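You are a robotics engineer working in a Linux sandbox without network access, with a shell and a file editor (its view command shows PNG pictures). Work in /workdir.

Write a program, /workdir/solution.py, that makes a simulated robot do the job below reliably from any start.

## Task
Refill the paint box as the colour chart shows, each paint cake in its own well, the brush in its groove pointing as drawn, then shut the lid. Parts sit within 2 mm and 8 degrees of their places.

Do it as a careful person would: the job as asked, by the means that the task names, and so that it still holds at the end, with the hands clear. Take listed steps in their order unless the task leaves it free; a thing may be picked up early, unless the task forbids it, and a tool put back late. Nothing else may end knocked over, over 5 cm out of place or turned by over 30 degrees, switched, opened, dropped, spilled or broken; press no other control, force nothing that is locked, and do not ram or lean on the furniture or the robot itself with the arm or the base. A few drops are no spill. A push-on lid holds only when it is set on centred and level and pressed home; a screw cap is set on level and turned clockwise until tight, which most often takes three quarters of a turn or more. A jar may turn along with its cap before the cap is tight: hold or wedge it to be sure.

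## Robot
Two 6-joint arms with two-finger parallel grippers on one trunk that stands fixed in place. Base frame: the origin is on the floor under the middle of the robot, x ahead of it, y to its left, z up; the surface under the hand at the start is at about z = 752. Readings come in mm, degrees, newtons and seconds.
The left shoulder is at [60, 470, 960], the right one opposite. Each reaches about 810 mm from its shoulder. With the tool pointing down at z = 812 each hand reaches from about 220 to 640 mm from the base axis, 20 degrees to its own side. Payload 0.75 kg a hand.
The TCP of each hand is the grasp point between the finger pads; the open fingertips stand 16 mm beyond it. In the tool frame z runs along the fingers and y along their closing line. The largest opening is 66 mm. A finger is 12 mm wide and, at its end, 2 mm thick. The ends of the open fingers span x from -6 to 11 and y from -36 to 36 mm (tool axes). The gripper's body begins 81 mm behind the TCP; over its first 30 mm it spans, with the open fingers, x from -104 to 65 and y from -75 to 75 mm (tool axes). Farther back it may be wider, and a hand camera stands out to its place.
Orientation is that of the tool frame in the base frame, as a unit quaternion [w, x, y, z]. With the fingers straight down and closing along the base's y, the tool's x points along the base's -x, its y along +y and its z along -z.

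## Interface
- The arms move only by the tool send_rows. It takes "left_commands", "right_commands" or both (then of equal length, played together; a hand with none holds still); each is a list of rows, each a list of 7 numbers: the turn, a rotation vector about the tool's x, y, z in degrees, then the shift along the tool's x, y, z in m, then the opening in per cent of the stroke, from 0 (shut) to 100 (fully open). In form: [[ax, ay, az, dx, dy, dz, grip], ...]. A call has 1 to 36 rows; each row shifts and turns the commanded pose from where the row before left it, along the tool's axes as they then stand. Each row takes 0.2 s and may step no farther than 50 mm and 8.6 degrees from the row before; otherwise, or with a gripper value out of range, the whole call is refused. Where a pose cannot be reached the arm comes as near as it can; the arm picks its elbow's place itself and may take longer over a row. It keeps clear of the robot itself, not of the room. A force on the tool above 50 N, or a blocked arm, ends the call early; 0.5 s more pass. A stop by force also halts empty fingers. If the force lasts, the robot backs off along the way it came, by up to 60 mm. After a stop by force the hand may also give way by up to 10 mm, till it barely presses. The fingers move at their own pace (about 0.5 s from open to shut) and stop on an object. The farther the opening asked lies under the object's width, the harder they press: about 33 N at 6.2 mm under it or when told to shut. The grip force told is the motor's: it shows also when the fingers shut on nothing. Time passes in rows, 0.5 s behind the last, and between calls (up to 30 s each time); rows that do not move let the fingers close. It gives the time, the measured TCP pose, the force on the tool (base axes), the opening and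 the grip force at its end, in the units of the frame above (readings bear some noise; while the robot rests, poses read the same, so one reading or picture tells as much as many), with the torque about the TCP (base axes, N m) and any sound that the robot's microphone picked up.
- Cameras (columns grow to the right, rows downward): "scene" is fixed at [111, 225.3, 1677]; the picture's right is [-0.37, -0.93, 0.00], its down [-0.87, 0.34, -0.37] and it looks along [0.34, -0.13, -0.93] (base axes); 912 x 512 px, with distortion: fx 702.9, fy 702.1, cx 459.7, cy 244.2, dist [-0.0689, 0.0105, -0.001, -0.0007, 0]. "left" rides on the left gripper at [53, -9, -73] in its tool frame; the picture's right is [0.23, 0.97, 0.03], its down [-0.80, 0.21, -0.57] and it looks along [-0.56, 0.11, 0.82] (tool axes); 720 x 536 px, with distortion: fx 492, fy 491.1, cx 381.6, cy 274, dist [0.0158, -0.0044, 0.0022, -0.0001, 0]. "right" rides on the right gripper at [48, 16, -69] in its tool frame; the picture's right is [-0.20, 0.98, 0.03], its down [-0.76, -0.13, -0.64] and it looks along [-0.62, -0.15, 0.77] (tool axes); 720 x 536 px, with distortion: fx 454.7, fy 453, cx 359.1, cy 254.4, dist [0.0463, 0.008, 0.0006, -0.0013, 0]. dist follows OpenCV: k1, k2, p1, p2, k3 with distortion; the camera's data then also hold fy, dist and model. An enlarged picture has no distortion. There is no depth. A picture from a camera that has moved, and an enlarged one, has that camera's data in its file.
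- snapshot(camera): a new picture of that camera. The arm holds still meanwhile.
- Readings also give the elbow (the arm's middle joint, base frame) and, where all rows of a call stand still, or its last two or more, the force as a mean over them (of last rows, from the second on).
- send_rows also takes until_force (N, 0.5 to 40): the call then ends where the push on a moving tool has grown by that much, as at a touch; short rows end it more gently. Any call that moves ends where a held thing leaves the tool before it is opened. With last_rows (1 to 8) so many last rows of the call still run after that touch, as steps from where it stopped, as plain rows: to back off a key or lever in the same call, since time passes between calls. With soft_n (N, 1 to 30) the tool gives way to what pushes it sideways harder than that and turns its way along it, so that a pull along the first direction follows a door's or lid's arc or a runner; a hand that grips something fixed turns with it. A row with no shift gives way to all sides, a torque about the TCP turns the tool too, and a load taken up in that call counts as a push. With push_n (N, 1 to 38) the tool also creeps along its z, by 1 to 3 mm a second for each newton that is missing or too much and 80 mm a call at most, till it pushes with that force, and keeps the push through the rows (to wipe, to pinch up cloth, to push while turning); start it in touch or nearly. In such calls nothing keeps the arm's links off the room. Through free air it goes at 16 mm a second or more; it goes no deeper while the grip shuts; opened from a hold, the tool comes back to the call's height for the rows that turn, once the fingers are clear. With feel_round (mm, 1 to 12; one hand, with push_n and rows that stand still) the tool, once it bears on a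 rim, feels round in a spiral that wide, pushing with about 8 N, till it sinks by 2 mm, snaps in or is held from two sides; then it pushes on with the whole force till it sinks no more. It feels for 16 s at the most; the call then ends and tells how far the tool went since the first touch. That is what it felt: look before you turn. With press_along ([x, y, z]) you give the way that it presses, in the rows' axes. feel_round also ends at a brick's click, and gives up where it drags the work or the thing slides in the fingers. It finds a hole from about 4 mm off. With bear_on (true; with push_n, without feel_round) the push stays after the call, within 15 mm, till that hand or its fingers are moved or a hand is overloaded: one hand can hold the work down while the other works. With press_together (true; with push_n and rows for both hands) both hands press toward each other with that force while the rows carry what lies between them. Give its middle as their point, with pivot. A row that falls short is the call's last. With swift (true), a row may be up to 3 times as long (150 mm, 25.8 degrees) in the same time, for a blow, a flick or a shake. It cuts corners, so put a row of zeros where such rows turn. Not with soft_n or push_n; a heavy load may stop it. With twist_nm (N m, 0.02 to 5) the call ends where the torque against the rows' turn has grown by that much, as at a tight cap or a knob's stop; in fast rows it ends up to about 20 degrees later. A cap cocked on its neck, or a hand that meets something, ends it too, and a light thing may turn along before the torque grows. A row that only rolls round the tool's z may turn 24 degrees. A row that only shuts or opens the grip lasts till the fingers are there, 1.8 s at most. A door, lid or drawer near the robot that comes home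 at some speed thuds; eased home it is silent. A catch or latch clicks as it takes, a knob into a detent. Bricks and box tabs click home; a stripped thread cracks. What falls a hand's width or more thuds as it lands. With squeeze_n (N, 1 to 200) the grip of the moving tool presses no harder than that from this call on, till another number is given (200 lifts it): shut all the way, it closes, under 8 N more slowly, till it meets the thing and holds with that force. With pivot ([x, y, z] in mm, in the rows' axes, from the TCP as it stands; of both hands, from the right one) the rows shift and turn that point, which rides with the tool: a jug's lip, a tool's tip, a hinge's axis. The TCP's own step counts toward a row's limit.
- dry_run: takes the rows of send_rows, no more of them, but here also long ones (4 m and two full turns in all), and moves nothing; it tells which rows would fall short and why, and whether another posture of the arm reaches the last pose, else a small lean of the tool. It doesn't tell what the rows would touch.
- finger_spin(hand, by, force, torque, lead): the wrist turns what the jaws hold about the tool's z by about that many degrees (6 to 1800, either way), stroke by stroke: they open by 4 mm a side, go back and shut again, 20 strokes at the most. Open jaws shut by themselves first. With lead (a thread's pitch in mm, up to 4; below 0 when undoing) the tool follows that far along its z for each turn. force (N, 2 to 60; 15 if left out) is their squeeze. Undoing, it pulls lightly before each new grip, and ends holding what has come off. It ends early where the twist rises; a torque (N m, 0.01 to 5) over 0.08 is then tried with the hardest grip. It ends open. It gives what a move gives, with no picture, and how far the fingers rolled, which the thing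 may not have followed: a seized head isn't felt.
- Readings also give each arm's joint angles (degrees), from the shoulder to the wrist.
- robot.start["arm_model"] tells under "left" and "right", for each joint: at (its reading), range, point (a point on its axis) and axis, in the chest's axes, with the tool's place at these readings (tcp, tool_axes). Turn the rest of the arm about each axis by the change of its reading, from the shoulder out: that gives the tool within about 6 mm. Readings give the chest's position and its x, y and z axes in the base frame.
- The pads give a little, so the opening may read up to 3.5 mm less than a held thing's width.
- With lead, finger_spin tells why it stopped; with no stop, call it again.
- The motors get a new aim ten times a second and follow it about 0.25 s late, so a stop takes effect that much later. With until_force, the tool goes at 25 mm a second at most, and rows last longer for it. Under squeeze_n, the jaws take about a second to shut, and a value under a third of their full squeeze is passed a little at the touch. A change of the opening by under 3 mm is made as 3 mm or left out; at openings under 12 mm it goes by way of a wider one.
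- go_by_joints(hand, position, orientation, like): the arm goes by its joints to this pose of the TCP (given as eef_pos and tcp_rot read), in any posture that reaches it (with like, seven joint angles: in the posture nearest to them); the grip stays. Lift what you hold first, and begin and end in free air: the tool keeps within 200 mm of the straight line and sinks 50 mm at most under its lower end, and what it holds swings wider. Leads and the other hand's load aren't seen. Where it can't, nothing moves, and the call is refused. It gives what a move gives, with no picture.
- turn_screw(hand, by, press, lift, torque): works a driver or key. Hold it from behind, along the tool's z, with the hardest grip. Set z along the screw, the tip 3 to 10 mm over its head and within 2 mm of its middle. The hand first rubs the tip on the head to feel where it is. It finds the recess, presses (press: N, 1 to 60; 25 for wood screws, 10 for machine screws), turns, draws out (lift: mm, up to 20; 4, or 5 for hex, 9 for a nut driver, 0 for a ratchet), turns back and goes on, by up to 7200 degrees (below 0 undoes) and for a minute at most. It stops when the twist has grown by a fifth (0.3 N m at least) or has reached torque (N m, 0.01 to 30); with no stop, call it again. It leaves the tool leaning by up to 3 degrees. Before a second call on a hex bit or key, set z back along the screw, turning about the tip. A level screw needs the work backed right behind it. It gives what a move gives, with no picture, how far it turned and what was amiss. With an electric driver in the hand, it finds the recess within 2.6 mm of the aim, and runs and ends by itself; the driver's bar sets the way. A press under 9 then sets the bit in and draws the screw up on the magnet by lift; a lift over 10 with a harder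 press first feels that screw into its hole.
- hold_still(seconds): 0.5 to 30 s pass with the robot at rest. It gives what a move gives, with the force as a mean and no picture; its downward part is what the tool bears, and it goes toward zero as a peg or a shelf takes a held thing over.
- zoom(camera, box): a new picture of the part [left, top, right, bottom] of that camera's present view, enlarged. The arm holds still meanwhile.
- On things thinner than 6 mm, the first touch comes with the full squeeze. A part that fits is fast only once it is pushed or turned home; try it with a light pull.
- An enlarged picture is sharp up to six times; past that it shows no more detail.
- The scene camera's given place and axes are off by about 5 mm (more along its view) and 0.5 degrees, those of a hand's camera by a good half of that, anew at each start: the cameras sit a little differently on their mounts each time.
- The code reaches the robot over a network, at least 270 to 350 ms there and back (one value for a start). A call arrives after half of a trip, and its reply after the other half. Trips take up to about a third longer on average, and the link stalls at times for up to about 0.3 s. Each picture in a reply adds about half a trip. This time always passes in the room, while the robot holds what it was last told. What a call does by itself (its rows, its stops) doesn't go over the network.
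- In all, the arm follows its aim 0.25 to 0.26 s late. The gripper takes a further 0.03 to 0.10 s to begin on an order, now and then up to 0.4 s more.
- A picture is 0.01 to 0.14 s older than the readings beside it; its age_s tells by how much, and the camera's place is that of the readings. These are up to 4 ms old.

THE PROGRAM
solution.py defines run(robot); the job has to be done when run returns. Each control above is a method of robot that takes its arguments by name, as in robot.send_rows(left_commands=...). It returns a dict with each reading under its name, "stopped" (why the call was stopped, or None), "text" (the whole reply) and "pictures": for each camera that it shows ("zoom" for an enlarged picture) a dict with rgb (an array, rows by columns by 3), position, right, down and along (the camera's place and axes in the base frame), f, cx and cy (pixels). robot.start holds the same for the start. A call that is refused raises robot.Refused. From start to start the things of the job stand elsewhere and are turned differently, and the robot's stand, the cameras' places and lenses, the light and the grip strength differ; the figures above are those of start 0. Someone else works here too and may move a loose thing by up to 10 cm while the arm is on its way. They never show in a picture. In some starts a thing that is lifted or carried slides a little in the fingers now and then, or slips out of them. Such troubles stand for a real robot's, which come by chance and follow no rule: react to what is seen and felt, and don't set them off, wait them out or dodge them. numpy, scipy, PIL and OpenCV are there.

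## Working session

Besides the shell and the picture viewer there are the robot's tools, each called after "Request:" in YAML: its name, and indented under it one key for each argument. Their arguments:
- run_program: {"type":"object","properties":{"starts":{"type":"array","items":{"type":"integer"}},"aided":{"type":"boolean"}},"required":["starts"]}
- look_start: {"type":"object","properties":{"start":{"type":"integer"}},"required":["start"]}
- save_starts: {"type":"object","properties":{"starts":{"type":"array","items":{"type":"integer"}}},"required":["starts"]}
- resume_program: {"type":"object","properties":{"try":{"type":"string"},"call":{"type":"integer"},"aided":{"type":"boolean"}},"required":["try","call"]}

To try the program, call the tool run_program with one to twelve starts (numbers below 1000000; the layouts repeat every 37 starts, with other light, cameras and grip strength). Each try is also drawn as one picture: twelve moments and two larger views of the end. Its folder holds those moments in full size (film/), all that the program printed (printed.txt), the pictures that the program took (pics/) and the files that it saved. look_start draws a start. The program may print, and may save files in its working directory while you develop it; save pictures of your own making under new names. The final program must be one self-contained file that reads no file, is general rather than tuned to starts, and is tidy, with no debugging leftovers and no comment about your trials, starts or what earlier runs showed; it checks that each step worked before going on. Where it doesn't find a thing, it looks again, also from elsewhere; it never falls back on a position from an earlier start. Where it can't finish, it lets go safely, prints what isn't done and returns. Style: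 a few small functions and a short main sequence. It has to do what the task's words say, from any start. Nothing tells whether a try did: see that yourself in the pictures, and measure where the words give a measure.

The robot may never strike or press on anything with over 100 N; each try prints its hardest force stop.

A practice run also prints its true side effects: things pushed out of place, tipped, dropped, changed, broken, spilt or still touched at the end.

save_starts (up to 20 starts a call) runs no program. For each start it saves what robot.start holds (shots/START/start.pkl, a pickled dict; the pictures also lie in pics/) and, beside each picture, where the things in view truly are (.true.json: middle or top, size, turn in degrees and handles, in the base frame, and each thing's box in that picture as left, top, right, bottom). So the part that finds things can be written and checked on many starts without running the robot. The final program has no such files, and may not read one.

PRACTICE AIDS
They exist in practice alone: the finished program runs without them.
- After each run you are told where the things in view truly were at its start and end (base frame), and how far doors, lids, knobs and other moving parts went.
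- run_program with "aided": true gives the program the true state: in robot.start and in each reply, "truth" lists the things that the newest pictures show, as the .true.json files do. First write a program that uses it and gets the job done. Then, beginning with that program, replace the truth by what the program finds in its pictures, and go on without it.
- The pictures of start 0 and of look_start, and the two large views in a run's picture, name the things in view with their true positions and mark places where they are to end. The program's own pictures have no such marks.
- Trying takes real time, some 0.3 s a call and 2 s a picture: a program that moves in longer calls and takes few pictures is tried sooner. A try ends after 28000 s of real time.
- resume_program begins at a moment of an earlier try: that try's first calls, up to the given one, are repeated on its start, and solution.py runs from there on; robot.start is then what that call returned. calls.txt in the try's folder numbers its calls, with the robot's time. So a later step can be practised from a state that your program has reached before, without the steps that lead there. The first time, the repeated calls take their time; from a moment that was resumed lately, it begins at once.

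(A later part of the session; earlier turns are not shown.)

```bash
cd /workdir && cat src/see.py
```

```text
from base import *
import warnings
warnings.filterwarnings('ignore', category=RuntimeWarning)

# ---------------------------------------------------------------- the things

# The box, at a well pitch of 20: x runs along the rows, y towards the hinge, z up from the tray.
WELLS = np.array([(20.0 * (column - 2.5), y) for y in (15.9, -15.9) for column in range(6)])
WELL = (13.38, 29.8)
TRAY_HEIGHT = 15.0
SHELL = ((-71.5, -50, -15), (71.5, 42, 3))
HINGE = np.array([0, 41.3, 2.3])
LID = [((-71, 0, -6), (71, 90.4, 2)), ((-13, 87, 0), (13, 91.5, 6))]
STAINS = np.array([(45, 43, 42), (42, 37, 7), (44, 32, 29), (38, 22, 25), (25, 26, 33), (11, 22, 33),
                   (17, 31, 14), (11, 18, 16), (40, 37, 30), (40, 34, 32), (34, 33, 32), (28, 28, 29)]) / 100
WELL_EDGES = edges_of([side for well in WELLS for side in rectangle(*well, *WELL)], 2.5, 2.5)
LID_EDGES = edges_of(rectangle(0, 45.2, 142, 90.4, -5.7), 4, 6)
CAKE, CAKE_ROUNDING = np.array([11.55, 27.0, 7.4]), 1.0
# The brush: x points to its tip. Handle, ferrule and hairs as (from x, to x), with the radius at each end.
BRUSH = [((-40.85, 2.3), (-0.7, 2.65)), ((-0.7, 2.65), (28.2, 1.7)), ((28.2, 1.7), (36.0, 1.4))]
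GROOVE = np.array([-0.8, -37.55])
STEP = 1.5
# The chart: x to the right, y up the sheet, from its middle.
SWATCHES = np.array([(62.2 * (column - 2.5), y) for y in (44.9, -48.0) for column in range(6)])
SWATCH = (37.55, 66.4)
CHART_LEAN, CHART_HEIGHT, DRAWN_BRUSH = rad(60.4), 135.3, -122.5
CHART_EDGES = np.r_[edges_of([side for swatch in SWATCHES for side in rectangle(*swatch, *SWATCH)], 7, 5),
                    edges_of(rectangle(0, -25, 387, 228)[1::2], 6, 12)]
FINGER_OUTLINE = np.array([[(14.97, 17.66, -20), (7.74, 1.96, 16)], [(7.74, -0.08, 16), (-2.1, -0.08, 16)],
                           [(-2.1, -0.08, 16), (-16.73, 3.96, -25)]])


def contrast(image, sigma):
    """How much lighter or darker than its surroundings each pixel is, from -1 to 1; 0 where hidden."""
    return np.nan_to_num(np.clip(4 * ((image + 5) / (smooth(image, sigma) + 5) - 1), -1, 1))


def pattern(places, size, colours, extent, step, angle=0.0):
    """The contrast picture of coloured rectangles on white, within an extent, turned by an angle."""
    half = (abs(turn(Z * angle)[:2, :2]) @ extent / step / 2).astype(int)
    xy = np.dstack(np.meshgrid(*[np.arange(-h, h + 1) * step for h in half])) @ turn(Z * angle)[:2, :2]
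    image = np.ones((*xy.shape[:2], 3), np.float32)
    for place, colour in zip(places, colours):
        image += np.clip((np.array(size) / 2 - abs(xy - place)) / step + 0.5, 0, 1).prod(2)[..., None] * (colour - 1)
    inside = (abs(xy) <= np.array(extent) / 2).all(2)
    image[~inside] = np.nan
    image = contrast(200 * image, 4)
    image[inside] -= image[inside].mean(0)
    return image / abs(image).sum()


def best_match(image, template, step):
    scores = cv2.matchTemplate(image, template, cv2.TM_CCORR)
    _, score, _, place = cv2.minMaxLoc(scores)
    return score, shift(*(place - (np.array(scores.shape[::-1]) - 1) / 2) * step)


def search_chart(picture):
    """The chart's pose in a picture and how well it fits, with no guess to start from."""
    template = pattern(SWATCHES, SWATCH, np.full((12, 3), 0.3), (380, 176), 5)
    matches = []
    for distance, facing in grid(range(420, 800, 28), rad([-108, -90, -72])):
        plane = shift(distance, 160, 885) @ turn(Z * facing) @ turn(X * CHART_LEAN)
        score, place = best_match(contrast(picture.flat(plane, (950, 380), 5), 4), template, 5)
        matches.append((score, plane @ place))
    fits = [picture.fit(pose, CHART_EDGES, (12, 8, 4, 2)) for _, pose in sorted(matches, key=lambda m: -m[0])[:2]]
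    pose = max(fits, key=lambda f: f[1])[0]
    fits += [picture.fit(pose @ shift(x=side * 62.2), CHART_EDGES, (4, 2)) for side in (-1, 1)]
    return max(fits, key=lambda f: f[1] - f[2])


def search_box(scene, picture, around, size, angles):
    """How well the wells' pattern shows near a pose; then the fitted pose and its shares of matched and missed edges."""
    step = 2.5 * scene.scale
    image = contrast(picture.flat(around, size, step), 4)
    score, place, angle = max(((*best_match(image, pattern(WELLS, WELL, scene.well_colours, (130, 72), 2.5, angle), step), angle)
                               for angle in rad(angles)), key=lambda match: match[0])
    edges, freedom = WELL_EDGES * scene.scale, (2, 2, 10, 50, 50, 50)
    pose = picture.fit(around @ place @ turn(Z * angle), edges, (4, 3, 2), freedom)[0]
    alike = [pose @ shift(x * scene.scale) @ turn(Z * flip) for x, flip in grid((0, -20, 20), (0, np.pi))]
    pose = min(alike, key=lambda box: box_mismatch(scene, picture, box))
    return box_mismatch(scene, picture, pose), *picture.fit(pose, edges, (2, 1), freedom)


def well_colours(scene, picture, box):
    """The colour in each well as a share of the tray's white; NaN where hidden."""
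    inside = np.c_[WELLS, np.full(12, -1.5)][:, None] + grid((-3, 0, 3), range(-9, 10, 3), [0])
    walls = picture.colours(box, grid(range(-60, 61, 20), range(-24, 25, 6), [0]) * scene.scale, 0.7)
    return np.median(picture.colours(box, inside * scene.scale), axis=1) / np.nanpercentile(walls, 70, axis=0)


def box_mismatch(scene, picture, box):
    difference = np.sqrt(well_colours(scene, picture, box)) - np.sqrt(scene.well_colours)
    return np.nan_to_num(np.nanmean(norm(difference - 0.6 * difference.mean(1, keepdims=True), axis=1)), nan=1)


def oddness(scene, picture, plane, size, step):
    """How each spot's colour differs from the table round it; a change of shade counts less than one of hue."""
    flat, eye = picture.flat(plane, size, step), (inv(plane) @ picture.pose)[:3, 3]
    for block in [PLATFORM, scene.chart_block(), scene.shell_block(), scene.lid_blocks()[0]]:
        rays = apply(inv(plane), block.corners) - eye
        covered = eye[:2] + rays[:, :2] * eye[2] / np.clip(-rays[:, 2:], 5, eye[2])
        hull = cv2.convexHull((covered / step + np.array(flat.shape[1::-1]) / 2).round().astype(np.int32))
        cv2.polylines(cv2.fillConvexPoly(flat, hull, (np.nan,) * 3), [hull], True, (np.nan,) * 3, 3)
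    filled = np.nan_to_num(np.where(np.isnan(flat), np.nanmedian(flat[::4, ::4], axis=(0, 1)), flat))
    table = np.float32(cv2.medianBlur(filled.astype(np.uint8), int(25 / step) * 2 + 1))
    ratio = np.log((flat + 20) / (table + 20))
    matt = np.maximum((table / picture.arm.white).mean(2, keepdims=True), 0.45) ** -6
    return np.nan_to_num(ratio - 0.5 * ratio.mean(2, keepdims=True)), np.float32(matt * np.isfinite(flat[..., :1]))


def patch(middle, size, angle, half):
    """A filter that takes the mean over a rectangle, given in a frame turned by an angle."""
    xy = np.dstack(np.meshgrid(*[np.arange(-half, half + 1) * STEP] * 2)) @ turn(Z * angle)[:2, :2]
    mask = np.clip((np.array(size) / 2 - abs(xy - middle)) / STEP + 0.5, 0, 1).prod(2)
    return np.float32(mask / mask.sum())


def cake_scores(odd, angle):
    """How much a cake's outline stands out where it does so least."""
    colour = unit(cv2.filter2D(odd, -1, patch((0, 0), (8, 23), angle, 9)))
    borders = [((2.5 * i, 6 * j), (11 * i, 6 * j), (4, 11)) for i in (-1, 1) for j in (-1, 1)]
    borders += [((0, 10 * j), (0, 19.5 * j), (8, 4)) for j in (-1, 1)]
    return np.min([(cv2.filter2D(odd, -1, patch(inner, size, angle, 15) - patch(outer, size, angle, 15)) * colour).sum(2)
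                   for inner, outer, size in borders], axis=0)


def brush_scores(odd, angle):
    """How much a red handle and a golden ferrule stand out."""
    scores = []
    for x, length, hue in ((-21, 36, (0.8, -0.5, -0.3)), (13, 24, (0.45, 0.35, -0.8))):
        tint = odd @ np.float32(hue)
        sides = sum(patch((x, y), (length, 3), angle, 28) for y in (-7, 7)) / 2
        scores.append(cv2.filter2D(np.minimum(tint, 0.5), -1, patch((x, 0), (length, 3), angle, 28)) - cv2.filter2D(abs(tint), -1, sides))
    return np.minimum(*scores) + 0.3 * sum(scores)


def spot(scene, pictures, plane, size, scorer, angles, count, radius=np.inf):
    """The places on a plane that look most like a thing, as (score, pose), the best first."""
    step = STEP * scene.scale
    odds, weights = map(np.array, zip(*[oddness(scene, picture, plane, size, step) for picture in pictures]))
    odd = (odds * weights).sum(0) / (weights.sum(0) + 1e-6)
    scores = np.array([scorer(odd, angle) for angle in angles])
    unrest = np.where(weights.sum(0)[..., 0] > 0, np.minimum(norm(odd, axis=2), 0.12), 0.12)
    best, places = scores.max(0) * (cv2.blur(1 - unrest / 0.12, (29, 29), borderType=cv2.BORDER_CONSTANT) / 0.55), []
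    offsets = np.dstack(np.meshgrid(*[(np.arange(n) - (n - 1) / 2) * step for n in best.shape[::-1]]))
    best[norm(offsets, axis=2) > radius] = -1
    for _ in range(count):
        _, score, _, (x, y) = cv2.minMaxLoc(best)
        places.append((score, plane @ shift(*offsets[y, x]) @ turn(Z * angles[scores[:, y, x].argmax()])))
        cv2.circle(best, (x, y), 9, -1, -1)
    return places


def tone(colour):
    """A colour, as a share of white, on a scale where like distances look alike."""
    logs = np.log(colour + 0.12)
    return logs - 0.7 * logs.mean(-1, keepdims=True)


class Cake:
    """A paint cake: x across it, y along it, z up. Its pose is None while its place is unknown."""

    angles, scores = rad(range(0, 180, 12)), staticmethod(cake_scores)
    ways_round, skews, bare = (0, 180), (0, -14, 14, -28, 28), 2.5
    play, slack = np.array([0.55, 0.7, 1.5]), np.array([1.3, 1.4])
    face, shown = grid((-0.2, 0, 0.2), np.linspace(-0.3, 0.3, 7), [0.5]), staticmethod(copy.copy)

    def __init__(self, scene, well):
        self.name, self.well, self.colour = f"paint cake {well + 1}", well, 1.1 * scene.palette[well]
        self.size = CAKE * scene.scale
        self.grips = [(0, self.size[1]), (90, self.size[0])]
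        self.seat = shift(*WELLS[well] * scene.scale, self.size[2] / 2)
        self.pose, self.last_seen, self.looks, self.done = None, None, None, False

    def edges(self, eye):
        """The edges of the rounded block that show from an eye in its own frame."""
        half, rows = self.size / 2 - CAKE_ROUNDING, []
        for axis, i, j in itertools.product(range(3), (-1, 1), (-1, 1)):
            outward, way = np.roll([0, i, j], axis), np.eye(3)[axis]
            faces = (eye * outward > half).sum()
            if faces:
                bulge = outward if faces == 2 else np.cross(way, eye - half * outward)
                middle = half * outward + unit(bulge) * np.sign(bulge @ outward) * CAKE_ROUNDING
                rows.append(edges_of([(middle - half * way, middle + half * way)], 1.0 * faces, 0.7))
        return np.vstack(rows)


class Brush:
    """The brush: x points to its tip."""

    name, angles, scores = "the brush", rad(range(0, 360, 5)), staticmethod(brush_scores)
    ways_round, skews, bare = (0,), (0, -15, 15, -30, 30, -45, 45, -60, 60), 0.0
    play, slack = np.array([0.5, 0.7, 1.5]), np.array([0.7, 1.2])
    face, shown = grid(np.linspace(-0.4, -0.1, 7), [0], [0]), staticmethod(Picture.hues)
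    colour = np.array([0.75, 0.2, 0.17])

    def __init__(self, scene, direction):
        self.scale, self.size = scene.scale, np.array([81, 5.3, 5.3]) * scene.scale
        self.grips = [(0, self.size[1]), (180, self.size[1])]
        self.seat = shift(*GROOVE * scene.scale, self.size[2] / 2) @ turn(Z * direction)
        self.pose, self.last_seen, self.looks, self.done = None, None, None, False

    def edges(self, eye):
        side = unit(np.cross(X, eye))
        front = np.cross(side, X)
        flanks = [[X * x + sign * radius * side for x, radius in piece] for piece in BRUSH[:2] for sign in (-1, 1)]
        rings = [[X * x + radius * (0.93 * front + sign * 0.5 * side) for sign in (-1, 1)] for x, radius in BRUSH[1]]
        butt = X * BRUSH[0][0][0] + 1.7 * np.sign(eye[0] - BRUSH[0][0][0]) * front
        return np.r_[edges_of(flanks, 1.5, 2), edges_of(rings + [[butt - side, butt + side]], 0.3, 0)] * self.scale


def outline(part, picture, pose):
    return part.edges((inv(pose) @ picture.pose)[:3, 3])


def colour_of(part, picture, pose):
    return np.nanmedian(picture.colours(pose, part.face * part.size), axis=0) / picture.arm.white


def mismatch(part, colour):
    return np.nan_to_num(norm(tone(colour) - tone(part.colour)), nan=1)


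def stands_out(part, picture, pose):
    """How much a part's colour differs from that of most of its surroundings."""
    around = picture.colours(pose, edges_of(rectangle(0, 0, *part.size[:2] + 10), 3, 0)[:, :3]) / picture.arm.white
    return np.nanpercentile(norm(np.log((around + 0.12) / (colour_of(part, picture, pose) + 0.12)), axis=1), 25)


def fit_part(part, picture, pose, span, depth=1.0):
    """A part that lies level within a span of a pose: its fitted pose and its shares of matched and missed edges."""
    picture, steps, turns = part.shown(picture), np.arange(-span, span + 0.1, 0.8), np.linspace(-4, 4, 5) / part.size.max()
    pose = picture.slide(pose, outline(part, picture, pose)[::2], grid([0], [0], turns, steps, steps, [0]))
    freedom = (0.01, 0.01, 5, 5, 5, depth)
    return picture.fit(pose, outline(part, picture, pose), (1.3, 1.0, 0.8, 0.6), freedom, signed=False, tolerance=1.0)


def search_part(scene, part, picture, near):
    """The best fit of a part of this kind within a few centimetres of a pose."""
    window = (part.size.max() + 90,) * 2
    places = spot(scene, [picture], levelled(near), window, part.scores, part.angles, 2, 25)
    return max((fit_part(part, picture, pose, 11) for pose in [near] + [pose for _, pose in places]), key=lambda fit: fit[1])


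def calibrate_mount(arm, pictures):
    """Place the hand camera by the outline of the open fingers against the pictures' mean."""
    sides = []
    for side in (1, -1):
        outline = (FINGER_OUTLINE + Y * pictures[0].width / 2) * [1, side, 1]
        sides += list(outline[:, ::side])
    mean = copy.copy(pictures[0])
    mean.rgb, mean.hidden, mean.cache = np.mean([p.rgb for p in pictures], 0), 0 * mean.hidden, {}
    tool, matched, _ = mean.fit(mean.tool, edges_of(sides, 1.2, 1.2), (8, 6, 4, 2, 1, 0.6), (0.3, 0.3, 0.3, 4, 4, 4))
    if matched > 0.7:
        arm.mount = inv(tool) @ mean.pose
    for picture in pictures:
        picture.hide_fingers()
    return matched


def read_chart(scene, sightings):
    """Take each camera's white and the twelve colours from the chart; returns the angle at which the brush is drawn."""
    swatches = np.c_[SWATCHES, np.zeros(12)][:, None] + grid((-10, 0, 10), range(-12, 25, 6), [0])
    ends = np.array([grid(np.arange(40, 101, 10) * side, [DRAWN_BRUSH], [0]) for side in (-1, 1)])
    whites, colours, redness = {arm: [] for arm in scene.arms}, [], []
    for _, picture, view, _ in sightings:
        chart = picture.pose @ view
        white = np.nanmedian(picture.colours(chart, grid(np.arange(-2, 3) * 62.2, (-60, -40, 30, 60), [0])), axis=0)
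        whites[picture.arm].append(white)
        colours.append(np.median(picture.colours(chart, swatches), axis=1) / white)
        redness.append(tone(picture.colours(chart, ends) / white) @ (1, -1, 0))
    for arm in scene.arms:
        arm.white = np.nanmedian(whites[arm], axis=0)
    scene.palette = np.nanmedian(colours, axis=0)
    left, right = (np.array(redness) > 0.6).sum((0, 2))
    if np.isnan(scene.palette).any() or left == right:
        raise Trouble("the colour chart could not be read")
    note("brush drawn", left, right)
    return np.pi if right > left else 0.0


class Scene:
    """What is known about the table and the things on it."""

    def __init__(self, robot):
        self.arms = [Arm(robot, "left"), Arm(robot, "right")]
        self.chart = self.box = self.table = None
        self.scale, self.lid = 1.0, rad(122)
        self.busy = self.palette = None
        self.parts = []
        self.well_colours = STAINS.copy()

    def loose(self):
        return [part for part in self.parts if part.pose is not None and not part.done]

    def chart_block(self):
        return Block(self.chart, (-213, -158, -150), (213, 154, 3))

    def shell_block(self):
        return Block(self.box, *np.array(SHELL) * self.scale)

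    def lid_frame(self, angle):
        """y runs from the hinge to the lid's free edge, z out of its inner face."""
        return self.box @ shift(*HINGE * self.scale) @ turn(X * (np.pi - angle))

    def lid_blocks(self):
        return [Block(self.lid_frame(self.lid), *np.array(limits) * self.scale) for limits in LID]

    def calibrate(self, sightings):
        """Fit the joint offsets, the poses of chart and box and the box's scale to all sightings of them."""
        corners = {"chart": grid((-150, 150), (-60, 60), [0]), "box": grid((-60, 60), (-40, 40), [0])}
        chart, box = levelled(self.chart), np.eye(4) if self.box is None else levelled(self.box)
        spread = np.r_[rad([1.5, 1.5, 1.5, 3, 3, 3] * 2), [0.3, 60, 60, 60] * 2, rad(0.2), 0.05]

        def misses(x):
            self.arms[0].offset, self.arms[1].offset = x[:6], x[6:12]
            self.chart = chart @ motion(np.r_[0, 0, x[12:16]]) @ turn(X * (CHART_LEAN + x[20]))
            poses, sizes = {"chart": self.chart, "box": box @ motion(np.r_[0, 0, x[16:20]])}, {"chart": 1, "box": 1 + x[21]}
            self.box, self.scale = None if self.box is None else poses["box"], sizes["box"]
            return np.concatenate([(apply(picture.pose, apply(view, corners[kind]) * sizes[kind])
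                                    - apply(poses[kind], corners[kind] * sizes[kind])).ravel() * matched
                                   for kind, picture, view, matched in sightings])

        start = np.r_[self.arms[0].offset, self.arms[1].offset, np.zeros(10)]
        return np.median(abs(misses(robust_fit(misses, start, spread, (5, 3, 2, 1, 0.5, 0.5, 0.4, 0.4)))))
```

```bash
cd /workdir && cat src/plan.py && cat src/look.py
```

```text
from see import *

# ---------------------------------------------------------------- planning

DOWN = turn(Y * np.pi)
TILTS = rad([-40, -32, -22, -11, 0, 11, 22, 32])
# Shutting the lid: its angle, how far the fingers reach down from its edge, and which one bears on it (-1 behind, 1 in front).
# A finger that bears always draws out towards the edge; rubbing the other way, it would drag the light box along.
SWEEP = [(122, 20, 0), (122, 20, -0.5), (120, 20, -1), (109, 16, -1), (98, 12, -1), (86, 9, -1), (86, 9, -0.6), (86, 32, -0.6),
         (82, 32, -1), (66, 29, -1), (53, 19, 1), (34, 10, 1), (15, 0, 1)]
SWEEP_OPENING = 44.0
BODY = np.r_[grid((-20, 0, 20), range(-75, 76, 10), (-74, -90)), grid((40, 52, 65), range(-32, 33, 16), (-68, -80, -94)),
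             grid(range(-115, -20, 12), (-25, 0, 25), (-84, -107, -130)),
             [(36 * np.cos(a), 36 * np.sin(a), z) for a, z in grid(rad(range(0, 360, 45)), range(-240, -100, 30))]]


@functools.cache
def hand_points(opening):
    fingers = [a + (b - a) * part for side in (1, -1) for a, b in itertools.pairwise(finger_sections(opening, side))
               for part in (0, 0.12, 0.25, 0.5, 0.75, 1)]
    return np.vstack(fingers + [BODY])


def tall_things(scene):
    """The robot's own platform, the chart, the low and the tall things behind it, and the lid."""
    blocks = [PLATFORM]
    if scene.chart is not None:
        blocks += [scene.chart_block()] + [Block(levelled(scene.chart), (-900, front, -200), (900, 500, height - CHART_HEIGHT))
                                           for front, height in ((-22, 40), (70, 250))]
    return blocks if scene.box is None else blocks + scene.lid_blocks()


def strain(arm, pose):
    """How far a pose stretches the arm (mm from shoulder to wrist); infinite if a joint cannot take it."""
    q = np.degrees(arm.solve(pose) - arm.offset)
    possible = (q > [-150, -95, 19, -100, 12, -166]).all() and (q < [150, 66, 168, 100, 120, 166]).all()
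    stretch = norm(arm.reach(pose))
    return stretch if possible and stretch < STRETCH + 0.1 else np.inf


def travel(scene, arm, goal):
    """Go to a pose over the top of whatever is in the way, with the other arm out of it."""
    for other in scene.arms:
        if other is not arm and scene.busy is other:
            park(scene, other)
    scene.busy = arm
    ends, blocks, points = (arm.pose, goal), tall_things(scene), np.r_[hand_points(round(arm.opening)), arm.load]
    if scene.table is not None:
        blocks.append(Block(np.eye(4), (0, -2000, 0), (2000, 2000, scene.table + 20)))
    short = norm((goal - arm.pose)[:2, 3]) < 25 and norm(rotation_of(inv(goal) @ arm.pose)) < 0.3
    wanted = np.array([min([22] + [clearance([block], apply(end, points)) - 1 for end in ends]) for block in blocks])
    for height in np.arange(min(end[2, 3] for end in ends), 1150, 12):
        over = [shift(z=max(0, height - end[2, 3])) @ end for end in ends]
        swept = np.array([apply(arm.forward(arm.between(*over, part)), points) for part in np.linspace(0, 1, 25)])
        if ([clearance([block], swept) for block in blocks] >= (wanted if short else np.maximum(wanted, 12))).all():
            break
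    arm.move(*over, goal, speed=0.6 if short else 1)


def hover(scene, arm, goal):
    """Go to a pose well above a goal from which the camera shows it between the fingers."""
    target, back, points = apply(goal, FINGERTIP), unit(goal[:2, 0]), hand_points(round(arm.opening))
    for height, distance in itertools.product((110, 70, 40), range(0, 141, 20)):
        pose, eye = shift(*back * distance, height) @ goal, arm.mount[:3, 3]
        pose = arm.within_reach(pose @ shift(y=eye[1] * (apply(inv(pose), target) - FINGERTIP)[2] / (FINGERTIP - eye)[2]))
        x, y, z = apply(inv(pose @ arm.mount), target)
        if y > -0.36 * z and strain(arm, pose) < np.inf and clearance(tall_things(scene), apply(pose, points)) > 8:
            return travel(scene, arm, pose)
    return travel(scene, arm, shift(z=25) @ goal)


def park(scene, arm):
    travel(scene, arm, shift(300, 470 * arm.sign, 1020) @ DOWN)
    scene.busy = None


def viewpoint(scene, arm, target, distance, earlier, yaws=range(0, 360, 30), slant=33):
    """A pose that shows the target clear of the fingers and is unlike the earlier ones; None if there is none."""
    sight = unit([16, 0, 16] - arm.mount[:3, 3])
    focus = shift(*-(arm.mount[:3, 3] + sight * distance))
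    blocks, points, options = tall_things(scene), np.r_[hand_points(OPEN), arm.load], []
    for yaw, tip, lean in rad(grid(yaws, (-35, -20, -5, 10), (-25, 0, 25))):
        pose = shift(*target) @ turn(Z * yaw) @ turn(X * lean) @ turn(-Y * tip) @ DOWN @ focus
        if strain(arm, pose) < 590 and (pose[:3, :3] @ sight)[2] < -np.cos(rad(slant)):
            novelty = min([norm(pose[:3, :3] - other[:3, :3]) for other in earlier], default=0)
            options.append((min(novelty, 1) - 0.1 * norm(arm.solve(pose) - arm.joints), pose))
    for _, pose in sorted(options, key=lambda option: -option[0]):
        line = np.linspace((pose @ arm.mount)[:3, 3], target, 60)
        if clearance(blocks, apply(pose, points)) > 30 and clearance(blocks, line) > 12:
            return pose
    return None


Way = collections.namedtuple("Way", "cost arm pose hold span opening kind")


def standing(tilt):
    """The tool's pose when its fingertips stand on the origin, tilted about their closing line."""
    return shift(z=4.9 * abs(np.sin(tilt)) + 0.4) @ turn(Y * tilt) @ DOWN @ shift(*-FINGERTIP)


def awkwardness(arm, tool, opening, tall, low):
    """A cost for coming down on a pose near the end of the arm's reach or close to other things."""
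    stretch = max(strain(arm, tool @ turn(Z * rad(roll))) for roll in (-7, 7))
    if stretch == np.inf:
        return np.inf
    points = apply(tool, np.r_[hand_points(round(opening)), np.linspace(arm.mount[:3, 3], FINGERTIP, 12)])
    room = min(clearance(tall, points + grid([0], [0], (-3, 15, 30, 50, 80))[:, None]), clearance(low, points - 3 * Z) + 3)
    return np.inf if room < 2.5 else (max(0, stretch - 570) / 15) ** 2 + (max(0, 11 - room) / 3) ** 2


def ways_to_hold(scene, part, pose, leans=(0,), skews=(0,), kinds=None):
    """The best way of each kind (arm, grip, tilt) to hold a part at a pose.

    A way has the part's pose, turned or leant as the fingers would have it, and the tool's pose relative to that.
    """
    tall, low, ways = tall_things(scene), [], {}
    if pose[2, 3] < scene.table + 8:
        low = [scene.shell_block()] + [Block(other.pose, -other.size / 2, other.size / 2) for other in scene.loose()
                                       if other is not part and norm(other.pose[:3, 3] - pose[:3, 3]) < 80]
    for kind in kinds or itertools.product(scene.arms, part.grips, TILTS):
        arm, (yaw, span), tilt = kind
        hold = turn(Z * rad(yaw)) @ shift(z=part.bare - part.size[2] / 2) @ standing(tilt)
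        # At a cake's ends, a fingertip could wedge in the gap of its well.
        cost = 0 if low or span < 20 else np.inf
        best = Way(np.inf, arm, pose, hold, span, OPEN, kind)
        for lean, skew, flip in itertools.product(leans, skews if span < 20 else (0,), part.ways_round):
            total = cost + (tilt / rad(30)) ** 2 + (lean / 6) ** 2 + (skew / 14) ** 2
            if total < best.cost:
                posed = pose @ turn(Z * rad(flip + skew)) @ turn(apply(turn(Z * rad(yaw)), X) * rad(lean))
                opening = (span + 13 * abs(np.sin(rad(skew)))) / np.cos(rad(skew)) + (14 if low else 10)
                total += awkwardness(arm, posed @ hold, opening, tall, low)
                best = Way(total, arm, posed, hold, span, opening, kind) if total < best.cost else best
        ways[kind] = best
    return ways


def takes_and_puts(scene, part):
    return (ways_to_hold(scene, part, part.pose, (0, -7, 7), part.skews),
            ways_to_hold(scene, part, scene.box @ part.seat, (0, -4, 4, -8, 8)))


def cheapest(takes, puts):
    return min(((takes[kind].cost + puts[kind].cost, takes[kind], puts[kind]) for kind in takes), key=lambda pair: pair[0])


def free_spots(scene, part):
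    """Places on the table where a part can be put down, those that both arms reach best first."""
    ground = shift(z=scene.table + part.size[2] / 2 - scene.chart[2, 3]) @ levelled(scene.chart)
    spots = apply(ground, grid(range(-280, 331, 15), range(-265, -124, 15), [0]))
    blocks = [scene.shell_block()] + [Block(other.pose, -other.size / 2, other.size / 2) for other in scene.loose() if other is not part]
    room = np.min([block.distances(spots + Z * height) - margin for things, height, margin in
                   ((blocks, 0, 18), (tall_things(scene), 80, 40)) for block in things], axis=0)
    spots = spots[room > part.size.max() / 2]
    spots, chosen = spots[np.argsort(np.max([norm(spots - arm.shoulder, axis=1) for arm in scene.arms], axis=0))], []
    for spot in spots:
        if all(norm(spot - other) > 40 for other in chosen):
            chosen.append(spot)
    return chosen


def plan_carry(scene, part):
    """(cost, way to take, way to put, whether into the box): straight there, or to a spot from which that is easier."""
    takes, puts = takes_and_puts(scene, part)
    plans = [(*cheapest(takes, puts), True)]
    for index, spot in enumerate(free_spots(scene, part)):
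        if min(plan[0] for plan in plans) < 3 + 0.5 * index:
            break
        for yaw in range(0, 360 // len(part.ways_round), 30):
            between = ways_to_hold(scene, part, shift(*spot) @ turn(Z * rad(yaw)))
            cost, take, put = cheapest(takes, between)
            plans.append((2 + 0.5 * cost + cheapest(between, puts)[0], take, put, False))
    return min(plans, key=lambda plan: plan[0])


def plan_rest(scene, part, kind):
    """A way to put a part back on the table as it is held."""
    ways = [ways_to_hold(scene, part, shift(*spot) @ turn(Z * rad(yaw)), kinds=[kind])[kind]
            for spot in free_spots(scene, part) for yaw in range(0, 360 // len(part.ways_round), 30)]
    return min(ways, key=lambda way: way.cost + norm((way.pose - scene.box)[:3, 3]) / 150)


def astride_lid(scene, frame):
    """Frames parallel to this one along which fingertips astride the lid's edge lead it down."""
    section, frames = np.r_[grid([0], np.arange(90.4, 0, -1), (-6, 1)), [(0, 91, 5)]] * scene.scale, []
    for angle, depth, side in np.vstack([np.linspace(a, b, 5)[1:] for a, b in itertools.pairwise(SWEEP)]):
        lid = inv(frame) @ scene.lid_frame(rad(angle))
        points = apply(lid, section)
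        level = apply(lid, grid([0], [90.4 * scene.scale - depth], (-6, 4)))[:, 2].min()
        front, back = np.percentile(points[points[:, 2] > level - 1, 1], (0, 100))
        spare = SWEEP_OPENING - 4 - (back - front)
        frames.append(frame @ shift(0, (front + back + side * spare) / 2, level))
    return frames


def plan_sweep(scene):
    """(cost, arm, poses) for leading the lid down."""
    best, others = (np.inf, None, None), tall_things(scene)[:-len(LID)]
    for along, lean in itertools.product((0, -25, 25), (0, 15, 30, -15)):
        frames = astride_lid(scene, scene.box @ shift(along) @ turn(X * rad(lean)))
        for arm, flip, tilt in itertools.product(scene.arms, (0, np.pi), TILTS):
            poses = [frame @ turn(Z * flip) @ standing(tilt) for frame in frames]
            cost = (along / 20) ** 2 + ((lean - 5) / 25) ** 2 + (tilt / rad(30)) ** 2
            if cost < best[0]:
                cost += max(awkwardness(arm, pose, SWEEP_OPENING, others, []) for pose in poses[3::4])
                best = (cost, arm, poses) if cost < best[0] else best
    return best


def plan_press(scene, points, tall):
    """(cost, arm, pose) for standing the shut fingertips on the first of some points and sliding them to the others."""
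    options = []
    for arm, yaw, tilt in itertools.product(scene.arms, rad(range(0, 360, 15)), TILTS):
        poses = [shift(*point) @ turn(Z * yaw) @ standing(tilt) for point in points]
        options.append(((tilt / rad(20)) ** 2 + max(awkwardness(arm, pose, 0, things, []) for pose, things in zip(poses, tall)), arm, poses[0]))
    return min(options, key=lambda option: option[0])


def plan_room(scene, cost_in):
    """A short slide of the box over free table that lowers a cost most; None if none helps."""
    best, moved = (cost_in(scene) - 2, None), copy.copy(scene)
    for length, angle in grid((20, 40), rad(range(0, 360, 45))) if best[0] > 2 else []:
        slide = length * turn(Z * angle)[:3, 0]
        moved.box = shift(*slide) @ scene.box
        depths = apply(inv(levelled(scene.chart)), moved.shell_block().corners)[:, 1]
        lid = np.linspace(*moved.lid_blocks()[0].corners[[2, 6]], 9)
        free = all(moved.shell_block().distances(Block(part.pose, -part.size / 2, part.size / 2).corners).min() > 8 for part in scene.loose())
        if free and depths.min() > -290 and depths.max() < -80 and clearance([scene.chart_block(), PLATFORM], lid) > 10:
            best = min(best, (cost_in(moved) + length / 40, slide), key=lambda option: option[0])
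    return best[1]
from plan import *

# ---------------------------------------------------------------- looking round

# Safe places to look for the chart from: x, y, z, then how far the hand is turned and tipped forward (degrees).
LOOKOUTS = {"left": [(260, 400, 1020, -25, 15), (280, 200, 1040, -25, 12), (260, 90, 1030, 15, 14),
                     (250, 520, 1000, -45, 22), (250, 280, 1080, 5, 5), (260, 0, 1020, -10, 18)],
            "right": [(290, -220, 1000, 35, 22), (290, 30, 1030, 40, 16), (250, -60, 1050, 15, 12),
                      (330, 0, 1040, 65, 22), (250, -350, 1000, 45, 25), (250, 50, 1020, 0, 18)]}


def find_chart(scene, arm):
    """Look for the chart until this arm has seen it well."""
    pictures, fits = [], []
    for x, y, z, yaw, tip in LOOKOUTS[arm.side]:
        travel(scene, arm, shift(x, y, z) @ turn(Z * rad(yaw)) @ turn(-Y * rad(tip)) @ DOWN)
        pictures.append(arm.look())
        fits.append(search_chart(pictures[-1]))
        chart, matched, missed = max(fits, key=lambda fit: fit[1] - 2 * fit[2])
        if len(fits) >= 3 and matched - 2 * missed > 0.45:
            break
    if matched - missed < 0.25:
        raise Trouble("the colour chart was not found")
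    if scene.chart is None:
        scene.chart = chart
    calibrate_mount(arm, pictures)
    return pictures


def chart_sightings(scene, pictures, search):
    sightings = []
    for picture in pictures:
        fits = [picture.fit(scene.chart, CHART_EDGES, (14, 8, 4, 2))] + ([search_chart(picture)] if search else [])
        pose, matched, missed = max(fits, key=lambda fit: fit[1] - fit[2])
        if matched > 0.25 and missed < 0.3 * matched:
            sightings.append(("chart", picture, inv(picture.pose) @ pose, matched))
    return sightings


def scan(scene, arm, spots):
    """Pictures of spots on the table, given along the chart's foot and away from the robot."""
    pictures = []
    for spot in spots:
        target = apply(levelled(scene.chart), (*spot, -CHART_HEIGHT))
        way = scene.chart[:3, 3] + 150 * X - target
        yaws = np.degrees(np.arctan2(way[1], way[0])) + np.array([-30, 0, 30])
        pose = viewpoint(scene, arm, target, 370, [p.tool for p in scene.pictures + pictures if p.arm is arm], yaws)
        if pose is not None:
            travel(scene, arm, pose)
            pictures.append(arm.look())
    return pictures


def survey(scene):
    """Find chart and box, and calibrate both arms on them."""
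    left, right = scene.arms
    scene.busy = right
    scene.pictures = find_chart(scene, left) + find_chart(scene, right)
    scene.calibrate(chart_sightings(scene, scene.pictures, True))
    scene.pictures += scan(scene, right, [(140, -120), (140, -250), (320, -120), (320, -250)])
    scene.pictures += scan(scene, left, [(-260, -130), (-260, -250), (-60, -130), (140, -120), (140, -250), (-60, -240)])
    for arm in scene.arms:
        calibrate_mount(arm, [p for p in scene.pictures if p.arm is arm])
    sightings = chart_sightings(scene, scene.pictures, True)
    scene.calibrate(sightings)
    brush_direction = read_chart(scene, sightings)
    scene.table = scene.chart[2, 3] - CHART_HEIGHT
    anywhere = shift(420, 170, scene.table + TRAY_HEIGHT)
    fits = [search_box(scene, picture, anywhere, (560, 700), range(0, 360, 10)) for picture in scene.pictures]
    _, scene.box, _, _ = max(fits, key=lambda fit: fit[2] - fit[0])
    earlier = []
    for distance in (280, 240, 200, 180):
        pose = viewpoint(scene, left, scene.box[:3, 3], distance, earlier)
        if pose is not None:
            travel(scene, left, pose)
            earlier.append(pose)
            scene.pictures.append(left.look())
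    sightings = chart_sightings(scene, scene.pictures, False)
    for picture in scene.pictures:
        _, pose, matched, missed = search_box(scene, picture, levelled(scene.box), (230, 170), [0])
        if matched > 0.4 and missed < 0.7 * matched:
            sightings.append(("box", picture, inv(picture.pose) @ pose, matched))
    residual = scene.calibrate(sightings)
    note("survey", residual, scene.scale)
    scene.table = scene.box[2, 3] - TRAY_HEIGHT * scene.scale
    scene.parts = [Cake(scene, well) for well in range(12)] + [Brush(scene, brush_direction)]


def nearest_arm(scene, point):
    return min(scene.arms, key=lambda arm: norm(arm.shoulder - point) - 120 * (arm is scene.busy))


def follow_box(scene, picture):
    """Bring the box's pose up to date; returns whether the picture shows it."""
    box, matched, missed = picture.fit(scene.box, WELL_EDGES * scene.scale, (4, 2, 1, 0.6), (1, 1, 5, 20, 20, 20))
    unlike = box_mismatch(scene, picture, box)
    note("  box", error_of(inv(scene.box) @ box), matched, missed, unlike)
    if matched < 0.1 or missed > 0.7 * matched or (unlike > 0.2 and missed > 0.3 * matched):
        unlike, box, matched, missed = search_box(scene, picture, levelled(scene.box), (400, 360), range(-40, 41, 8))
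        note("  BOX SEARCH", error_of(inv(scene.box) @ box), matched, missed, unlike)
        if matched < 0.25 or missed > 0.7 * matched or unlike > 0.2:
            return False
    scene.box = box
    return True


def find_box(scene, arm):
    earlier = []
    for distance in (260, 340, 340, 400):
        pose = viewpoint(scene, arm, scene.box[:3, 3], distance, earlier, slant=40)
        if pose is not None:
            travel(scene, arm, pose)
            earlier.append(pose)
            if follow_box(scene, arm.look()):
                return
    raise Trouble("the paint box was not found")


def find_lid(scene, arm):
    """Bring the box's pose up to date by the outline of its lowered lid; returns whether that shows."""
    earlier = []
    for distance in (260, 320):
        pose = viewpoint(scene, arm, scene.box[:3, 3], distance, earlier, slant=25)
        if pose is not None:
            travel(scene, arm, pose)
            earlier.append(pose)
            picture, lid, edges = arm.look(), scene.lid_frame(0), LID_EDGES * scene.scale
            found = picture.slide(lid, edges[::2], grid([0], [0], rad(range(-12, 13, 4)), *[range(-60, 61, 4)] * 2, [0]), gap=3)
            found, matched, missed = picture.fit(found, edges, (5, 3, 2), (3, 1, 5, 10, 10, 2), signed=False, tolerance=2.5)
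            note("  lid", error_of(inv(lid) @ found), matched, missed)
            show("lid", picture, (found, edges), scene=scene)
            if matched > 0.4 and missed < 0.4 * matched and not follow_box(scene, picture):
                scene.box = levelled(found @ inv(lid) @ scene.box)
                scene.box[2, 3] = scene.table + TRAY_HEIGHT * scene.scale
                return True
    return False


def close_up(scene, place, pictures):
    """A picture of a place from near and above: one of these if there is one, else a new one, which joins them."""
    for picture in pictures[::-1]:
        sight = picture.pose[:3, 3] - place[:3, 3]
        in_view = np.isfinite(picture.colours(place, grid((-25, 0, 25), (-25, 0, 25), [0]))).all()
        line = place[:3, 3] + np.linspace(0, sight, 40)
        if in_view and norm(sight) < 300 and unit(sight)[2] > 0.9 and clearance(scene.lid_blocks(), line) > 15:
            return picture
    for slant, arm in itertools.product((14, 28, 45), [nearest_arm(scene, place[:3, 3])] + scene.arms):
        pose = viewpoint(scene, arm, place[:3, 3], 230, [], slant=slant)
        if pose is not None:
            travel(scene, arm, pose)
            pictures.append(arm.look())
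            return pictures[-1]
    return None


def likely_places(scene, parts, pictures):
    """Places that look like a part of this kind: on the table in front of the chart, or near where one was last."""
    kind, ground = parts[0], shift(z=scene.table + parts[0].size[2] / 2 - scene.chart[2, 3]) @ levelled(scene.chart)
    last = [part.last_seen for part in parts if part.pose is None and part.last_seen is not None]
    for score, place in spot(scene, pictures, ground @ shift(30, -160), (1100, 370), kind.scores, kind.angles, 30):
        depth = (inv(ground) @ place)[1, 3]
        if score > 0.05 and depth > -292 and (depth < -35 or any(norm(place[:2, 3] - seen[:2]) < 115 for seen in last)):
            yield place


def find_parts(scene, parts, pictures):
    """Find those of some parts of one kind whose places are unknown, and tell by their colours which is which."""
    kind, doubts = parts[0], 0
    found = [(part.pose, part.looks) for part in parts if part.pose is not None]

    def is_new(pose):
        return all(norm((pose - other)[:3, 3]) > 11 for other, _ in found)

    for place in filter(is_new, likely_places(scene, parts, pictures)):
        picture = close_up(scene, place, pictures) if len(found) < len(parts) and doubts < 8 else None
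        if picture is not None:
            pose, matched, _ = search_part(scene, kind, picture, place)
            colour = colour_of(kind, picture, pose)
            note("candidate", pose[:3, 3], matched, stands_out(kind, picture, pose), min(mismatch(part, colour) for part in parts), colour)
            if matched > 0.45 and stands_out(kind, picture, pose) > 0.2 and is_new(pose) and min(mismatch(part, colour) for part in parts) < 0.7:
                found.append((pose, colour))
            else:
                doubts += 1
    if found:
        for part in parts:
            part.pose = None
        for row, column in zip(*linear_sum_assignment([[mismatch(part, colour) ** 2 for part in parts] for _, colour in found])):
            parts[column].pose, parts[column].looks = found[row]
            note("found", parts[column].name, found[row][0][:3, 3], mismatch(parts[column], found[row][1]))


def search(scene, parts):
    """Look for the missing ones of some parts of one kind: round where they were last, then all over the table."""
    ground = levelled(scene.chart)
    near = [apply(inv(ground), part.last_seen)[:2] for part in parts if part.pose is None and part.last_seen is not None]
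    for spots in ([np.clip(spot + (side, 0), (-300, -250), (330, -130)) for spot in near for side in (-50, 50)],
                  grid((330, 190, 50, -90, -230), (-120, -250))):
        pictures = []
        for spot in spots if any(part.pose is None for part in parts) else []:
            pictures += scan(scene, nearest_arm(scene, apply(ground, (*spot, 0))), [spot])
        if pictures:
            find_parts(scene, parts, pictures)
```

```bash
cd /workdir && cat solution.py; echo ------; cat dev/drv_full.py; echo ------; cat dev/run.py; echo -----; cat dev/dbg.py; echo -----; cat dev/rec.py; echo ----; cat t38.py; echo ----; cat dev/ed.py
```

```text
import sys;sys.path[:0]=['/workdir/src','/workdir/dev']
from run import *
def run(robot):
    R=begin(robot);sc=Scene(R);survey(sc);R.hold_still(seconds=.5);save(sc,'found')
    try: lower_lid(sc);latch_lid(sc)
    except Trouble as e: print(e)
------
import sys;sys.path[:0]=['/workdir/src','/workdir/dev']
import run as dev,job
def run(robot):
    R=dev.begin(robot);dev.hooks(R);job.run(R)
------
import sys,os,pickle,time,traceback,copy,glob
import rec,dbg,job,numpy as np
from job import *
N=['white','yellow','scarlet','crimson','bright blue','dark blue','light green','dark green','ochre','light brown','dark brown','black']
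NAMES=[n+' paint cake' for n in N]+['pocket paintbrush']
def begin(robot):
    R=rec.Rec(robot);dbg.R=R;dbg.LOG=open('log.txt','w');return R
def save(sc,tag):
    keep=[(a.robot,a.reply) for a in sc.arms];P=getattr(sc,'pictures',[]);sc.pictures=[];rb=getattr(sc,'robot',None);sc.robot=None
    for a in sc.arms: a.robot=a.reply=None
    pickle.dump(sc,open(f'scene_{tag}.pkl','wb'));sc.pictures=P;sc.robot=rb
    for a,(r,q) in zip(sc.arms,keep): a.robot,a.reply=r,q
    dbg.note('SAVED',tag)
def load(R,f):
    sc=pickle.load(open('/workdir/runs/'+f,'rb'));sc.robot=R
    for a in sc.arms:
        a.robot=R
        if a.side+'_joint angles' in R.start: a.read(R.start)
        else: a.read(R.hold_still(seconds=0.5))
    return sc
def truth(R):
    return {t['name']:t for t in R.last.get('truth',[])}
def seated(R,sc,i):
    T=truth(R);b=T.get('watercolour paint box');c=T.get(NAMES[i])
    if not(b and c): return 'unseen'
    B=shift(*b['centre'][:2],b['foot_top_z'][0])@turn(Z*rad(b['yaw']-180))@shift(y=3.2*sc.scale)
    return dbg.fmt(apply(inv(B),c['centre'])-[*sc.parts[i].seat[:2,3],0])+' yaw %d tilt %d box %s %d'%((c['yaw']-b['yaw']+90)%180-90,c['tilt'],b['centre'],b['yaw'])
def start_no(): return int(os.getcwd().split('start')[-1])
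def oblique(sc):
    arm=nearest_arm(sc,sc.box[:3,3]);arm.opening=66;earlier=[]
    for d in (170,170,170,170):
        pose=viewpoint(sc,arm,sc.box[:3,3],d,earlier,slant=50)
        if pose is not None: travel(sc,arm,pose);earlier.append(pose);p=arm.look();follow_box(sc,p);show('check',p)
def hooks(R):
    def wrap_(name,before=None,after=None):
        f=getattr(job,name)
        def g(*a,**k):
            if before: before(*a)
            r=f(*a,**k)
            if after: after(*a)
            return r
        setattr(job,name,g)
    def mark(sc,tag): R.hold_still(seconds=.5);save(sc,tag)
    wrap_('fill',lambda sc,ps:mark(sc,'found' if len(ps)>1 else 'cakes'))
    wrap_('carry',lambda sc,p:save(sc,str(R.n)),lambda sc,p:p.done and dbg.note('RESULT',p.name,seated(R,sc,sc.parts.index(p))))
    wrap_('lower_lid',lambda sc:mark(sc,'full'))
-----
import numpy as np,cv2,os,pickle
LOG=None;R=None;SHOW=True;META=None
def fmt(a):
    if isinstance(a,(float,np.floating)): return '%.2f'%a
    if isinstance(a,np.ndarray): return '['+' '.join('%.2f'%x for x in a.ravel())+']'
    return str(a)
def note(*a):
    t=('%d '%R.n if R else '')+' '.join(fmt(x) for x in a)
    if LOG: LOG.write(t+'\n');LOG.flush()
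    else: print(t)
def show(tag,p,*items,scene=None,part=None):
    global META
    if not SHOW or R is None: return
    META=META or open('meta.pkl','wb');a=p.arm
    pickle.dump(dict(n=R.n,tag=tag,side=a.side,arm=dict(offset=a.offset,mount=a.mount,given_mount=a.given_mount,white=a.white,load=a.load,width=p.width),poses=[i[0] for i in items],
        box=scene and scene.box,well_colours=scene and scene.well_colours.copy(),part=part and scene.parts.index(part),done=scene and [q.done for q in scene.parts]),META);META.flush()
    im=np.ascontiguousarray(np.uint8(np.clip(p.rgb,0,255))[...,::-1]);im=cv2.resize(im,None,fx=2,fy=2,interpolation=cv2.INTER_CUBIC)
    for (pose,E),c in zip(items,[(0,255,0),(255,0,255),(0,255,255)]):
        V=np.linalg.inv(p.pose)@pose
        for u in p.pixels(E[:,:3]@V[:3,:3].T+V[:3,3]):
            if abs(u).max()<5000: cv2.circle(im,tuple((((u+.5)*2-.5)*16).astype(int).tolist()),16,c,-1,cv2.LINE_AA,4)
    os.makedirs('dbg',exist_ok=True);cv2.imwrite('dbg/%04d_%s.jpg'%(R.n,tag),im,[1,85])
-----
import pickle,glob,os,cv2,numpy as np,time
np.set_printoptions(precision=2,suppress=True,linewidth=220,floatmode='fixed')
def strip(r):
    r=dict(r);r['pictures']={k:{a:b for a,b in p.items() if a!='rgb'} for k,p in r.get('pictures',{}).items()};return r
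class Rec:
    def __init__(s,robot):
        s._r=robot;s.start=robot.start;s.Refused=robot.Refused;s.f=open('rec.pkl','wb');s.n=0;pickle.dump(('start',{},strip(s.start)),s.f)
    def __getattr__(s,name):
        def call(**kw):
            try: r=getattr(s._r,name)(**kw)
            except s.Refused as e:
                pickle.dump((name,kw,str(e)),s.f);s.f.flush();raise
            s.n+=1;s.last=r;pickle.dump((name,kw,strip(r)),s.f);s.f.flush();return r
        return call
def records(d):
    out=[];f=open(d+'/rec.pkl','rb')
    while True:
        try: out.append(pickle.load(f))
        except EOFError: return out
class End(BaseException): pass
class Replay:
    class Refused(Exception): pass
    def __init__(s,d):
        s.d=d;s.R=records(d);s.i=0;s.n=0
        s.files=sorted([f for f in glob.glob(d+'/pics/*.png') if not os.path.basename(f).startswith('000_')],key=lambda f:int(os.path.basename(f).split('_')[0]));s.k=0
        s.start=s.lastmove=s.R[0][2]
        for c,p in s.start['pictures'].items(): p['rgb']=cv2.imread(f'{d}/pics/000_{c}.png')[...,::-1].copy()
    def __getattr__(s,name):
        def call(**kw):
            while True:
                s.i+=1
                if s.i>=len(s.R): raise End('end')
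                n,k,r=s.R[s.i];pic=n in('snapshot','zoom')
                if pic==(name in('snapshot','zoom')): break
                if pic: s.i-=1;return s.lastmove
            if not pic and not isinstance(r,str): s.lastmove=r
            if isinstance(r,str): raise s.Refused(r)
            s.n+=1;r=dict(r);r['pictures']={c:dict(p) for c,p in r['pictures'].items()}
            for c,p in r['pictures'].items(): s.file=s.files[s.k];p['rgb']=cv2.imread(s.file)[...,::-1].copy();s.k+=1
            s.last=r;return r
        return call
def layout(s):
    import json
    T={}
    for c in ['scene','left','right']:
        for t in json.load(open(f'/workdir/shots/{s%37}/pics/000_{c}.true.json'))['things']: T[t['name']]=t
    return T
def changes(d,tol=2):
    last={}
    for i,(n,k,r) in enumerate(records(d)):
        if isinstance(r,str): continue
        if 'left_eef_pos' in r: mv=r
        for t in r.get('truth',[]):
            o=last.get(t['name']);last[t['name']]=(i,t)
            if o and (np.abs(np.subtract(o[1]['centre'],t['centre'])).max()>=tol): print(o[0],'->',i,t['name'],o[1]['centre'],t['centre'],t.get('yaw'),t.get('tilt'),'L',np.round(mv['left_eef_pos']),'R',np.round(mv['right_eef_pos']),mv['clock'])
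----
import sys;sys.path.insert(0,'dev')
from h import *
run=sys.argv[1];a,b=map(int,sys.argv[2:4]);names=sys.argv[4:]
R=[r for r in rec.records('runs/'+run) if not isinstance(r[2],str)]
for n in range(a,min(b+1,len(R))):
    name,kw,r=R[n];side=kw.get('hand') or kw.get('camera') or ('left' if 'left_commands' in kw else 'right')
    T=' '.join('%s %s y%d t%s'%(t['name'][:5],np.int32(t['centre']),t.get('yaw',0),t.get('tilt')) for t in r.get('truth',[]) if any(t['name'].startswith(k) for k in names))
    if side+'_eef_pos' in r: print(n,name[:4],side[0],len(kw.get(side+'_commands',[])),kw.get('push_n',''),r[side+'_eef_pos'],np.int32(r[side+'_ft_force']),r[side+'_grip_width'],r.get('heard') or '',T)
    else: print(n,name[:4],T)
----
def sub(f,a,b,n=1):
    f='/workdir/src/'+f+'.py';s=open(f).read();assert s.count(a)==1 or (n==0 and a in s),(f,a,s.count(a));open(f,'w').write(s.replace(a,b))
def between(f,a,b,new):
    f='/workdir/src/'+f+'.py';s=open(f).read();i=s.index(a);j=s.index(b,i) if b else len(s);open(f,'w').write(s[:i]+new+s[j:])
```

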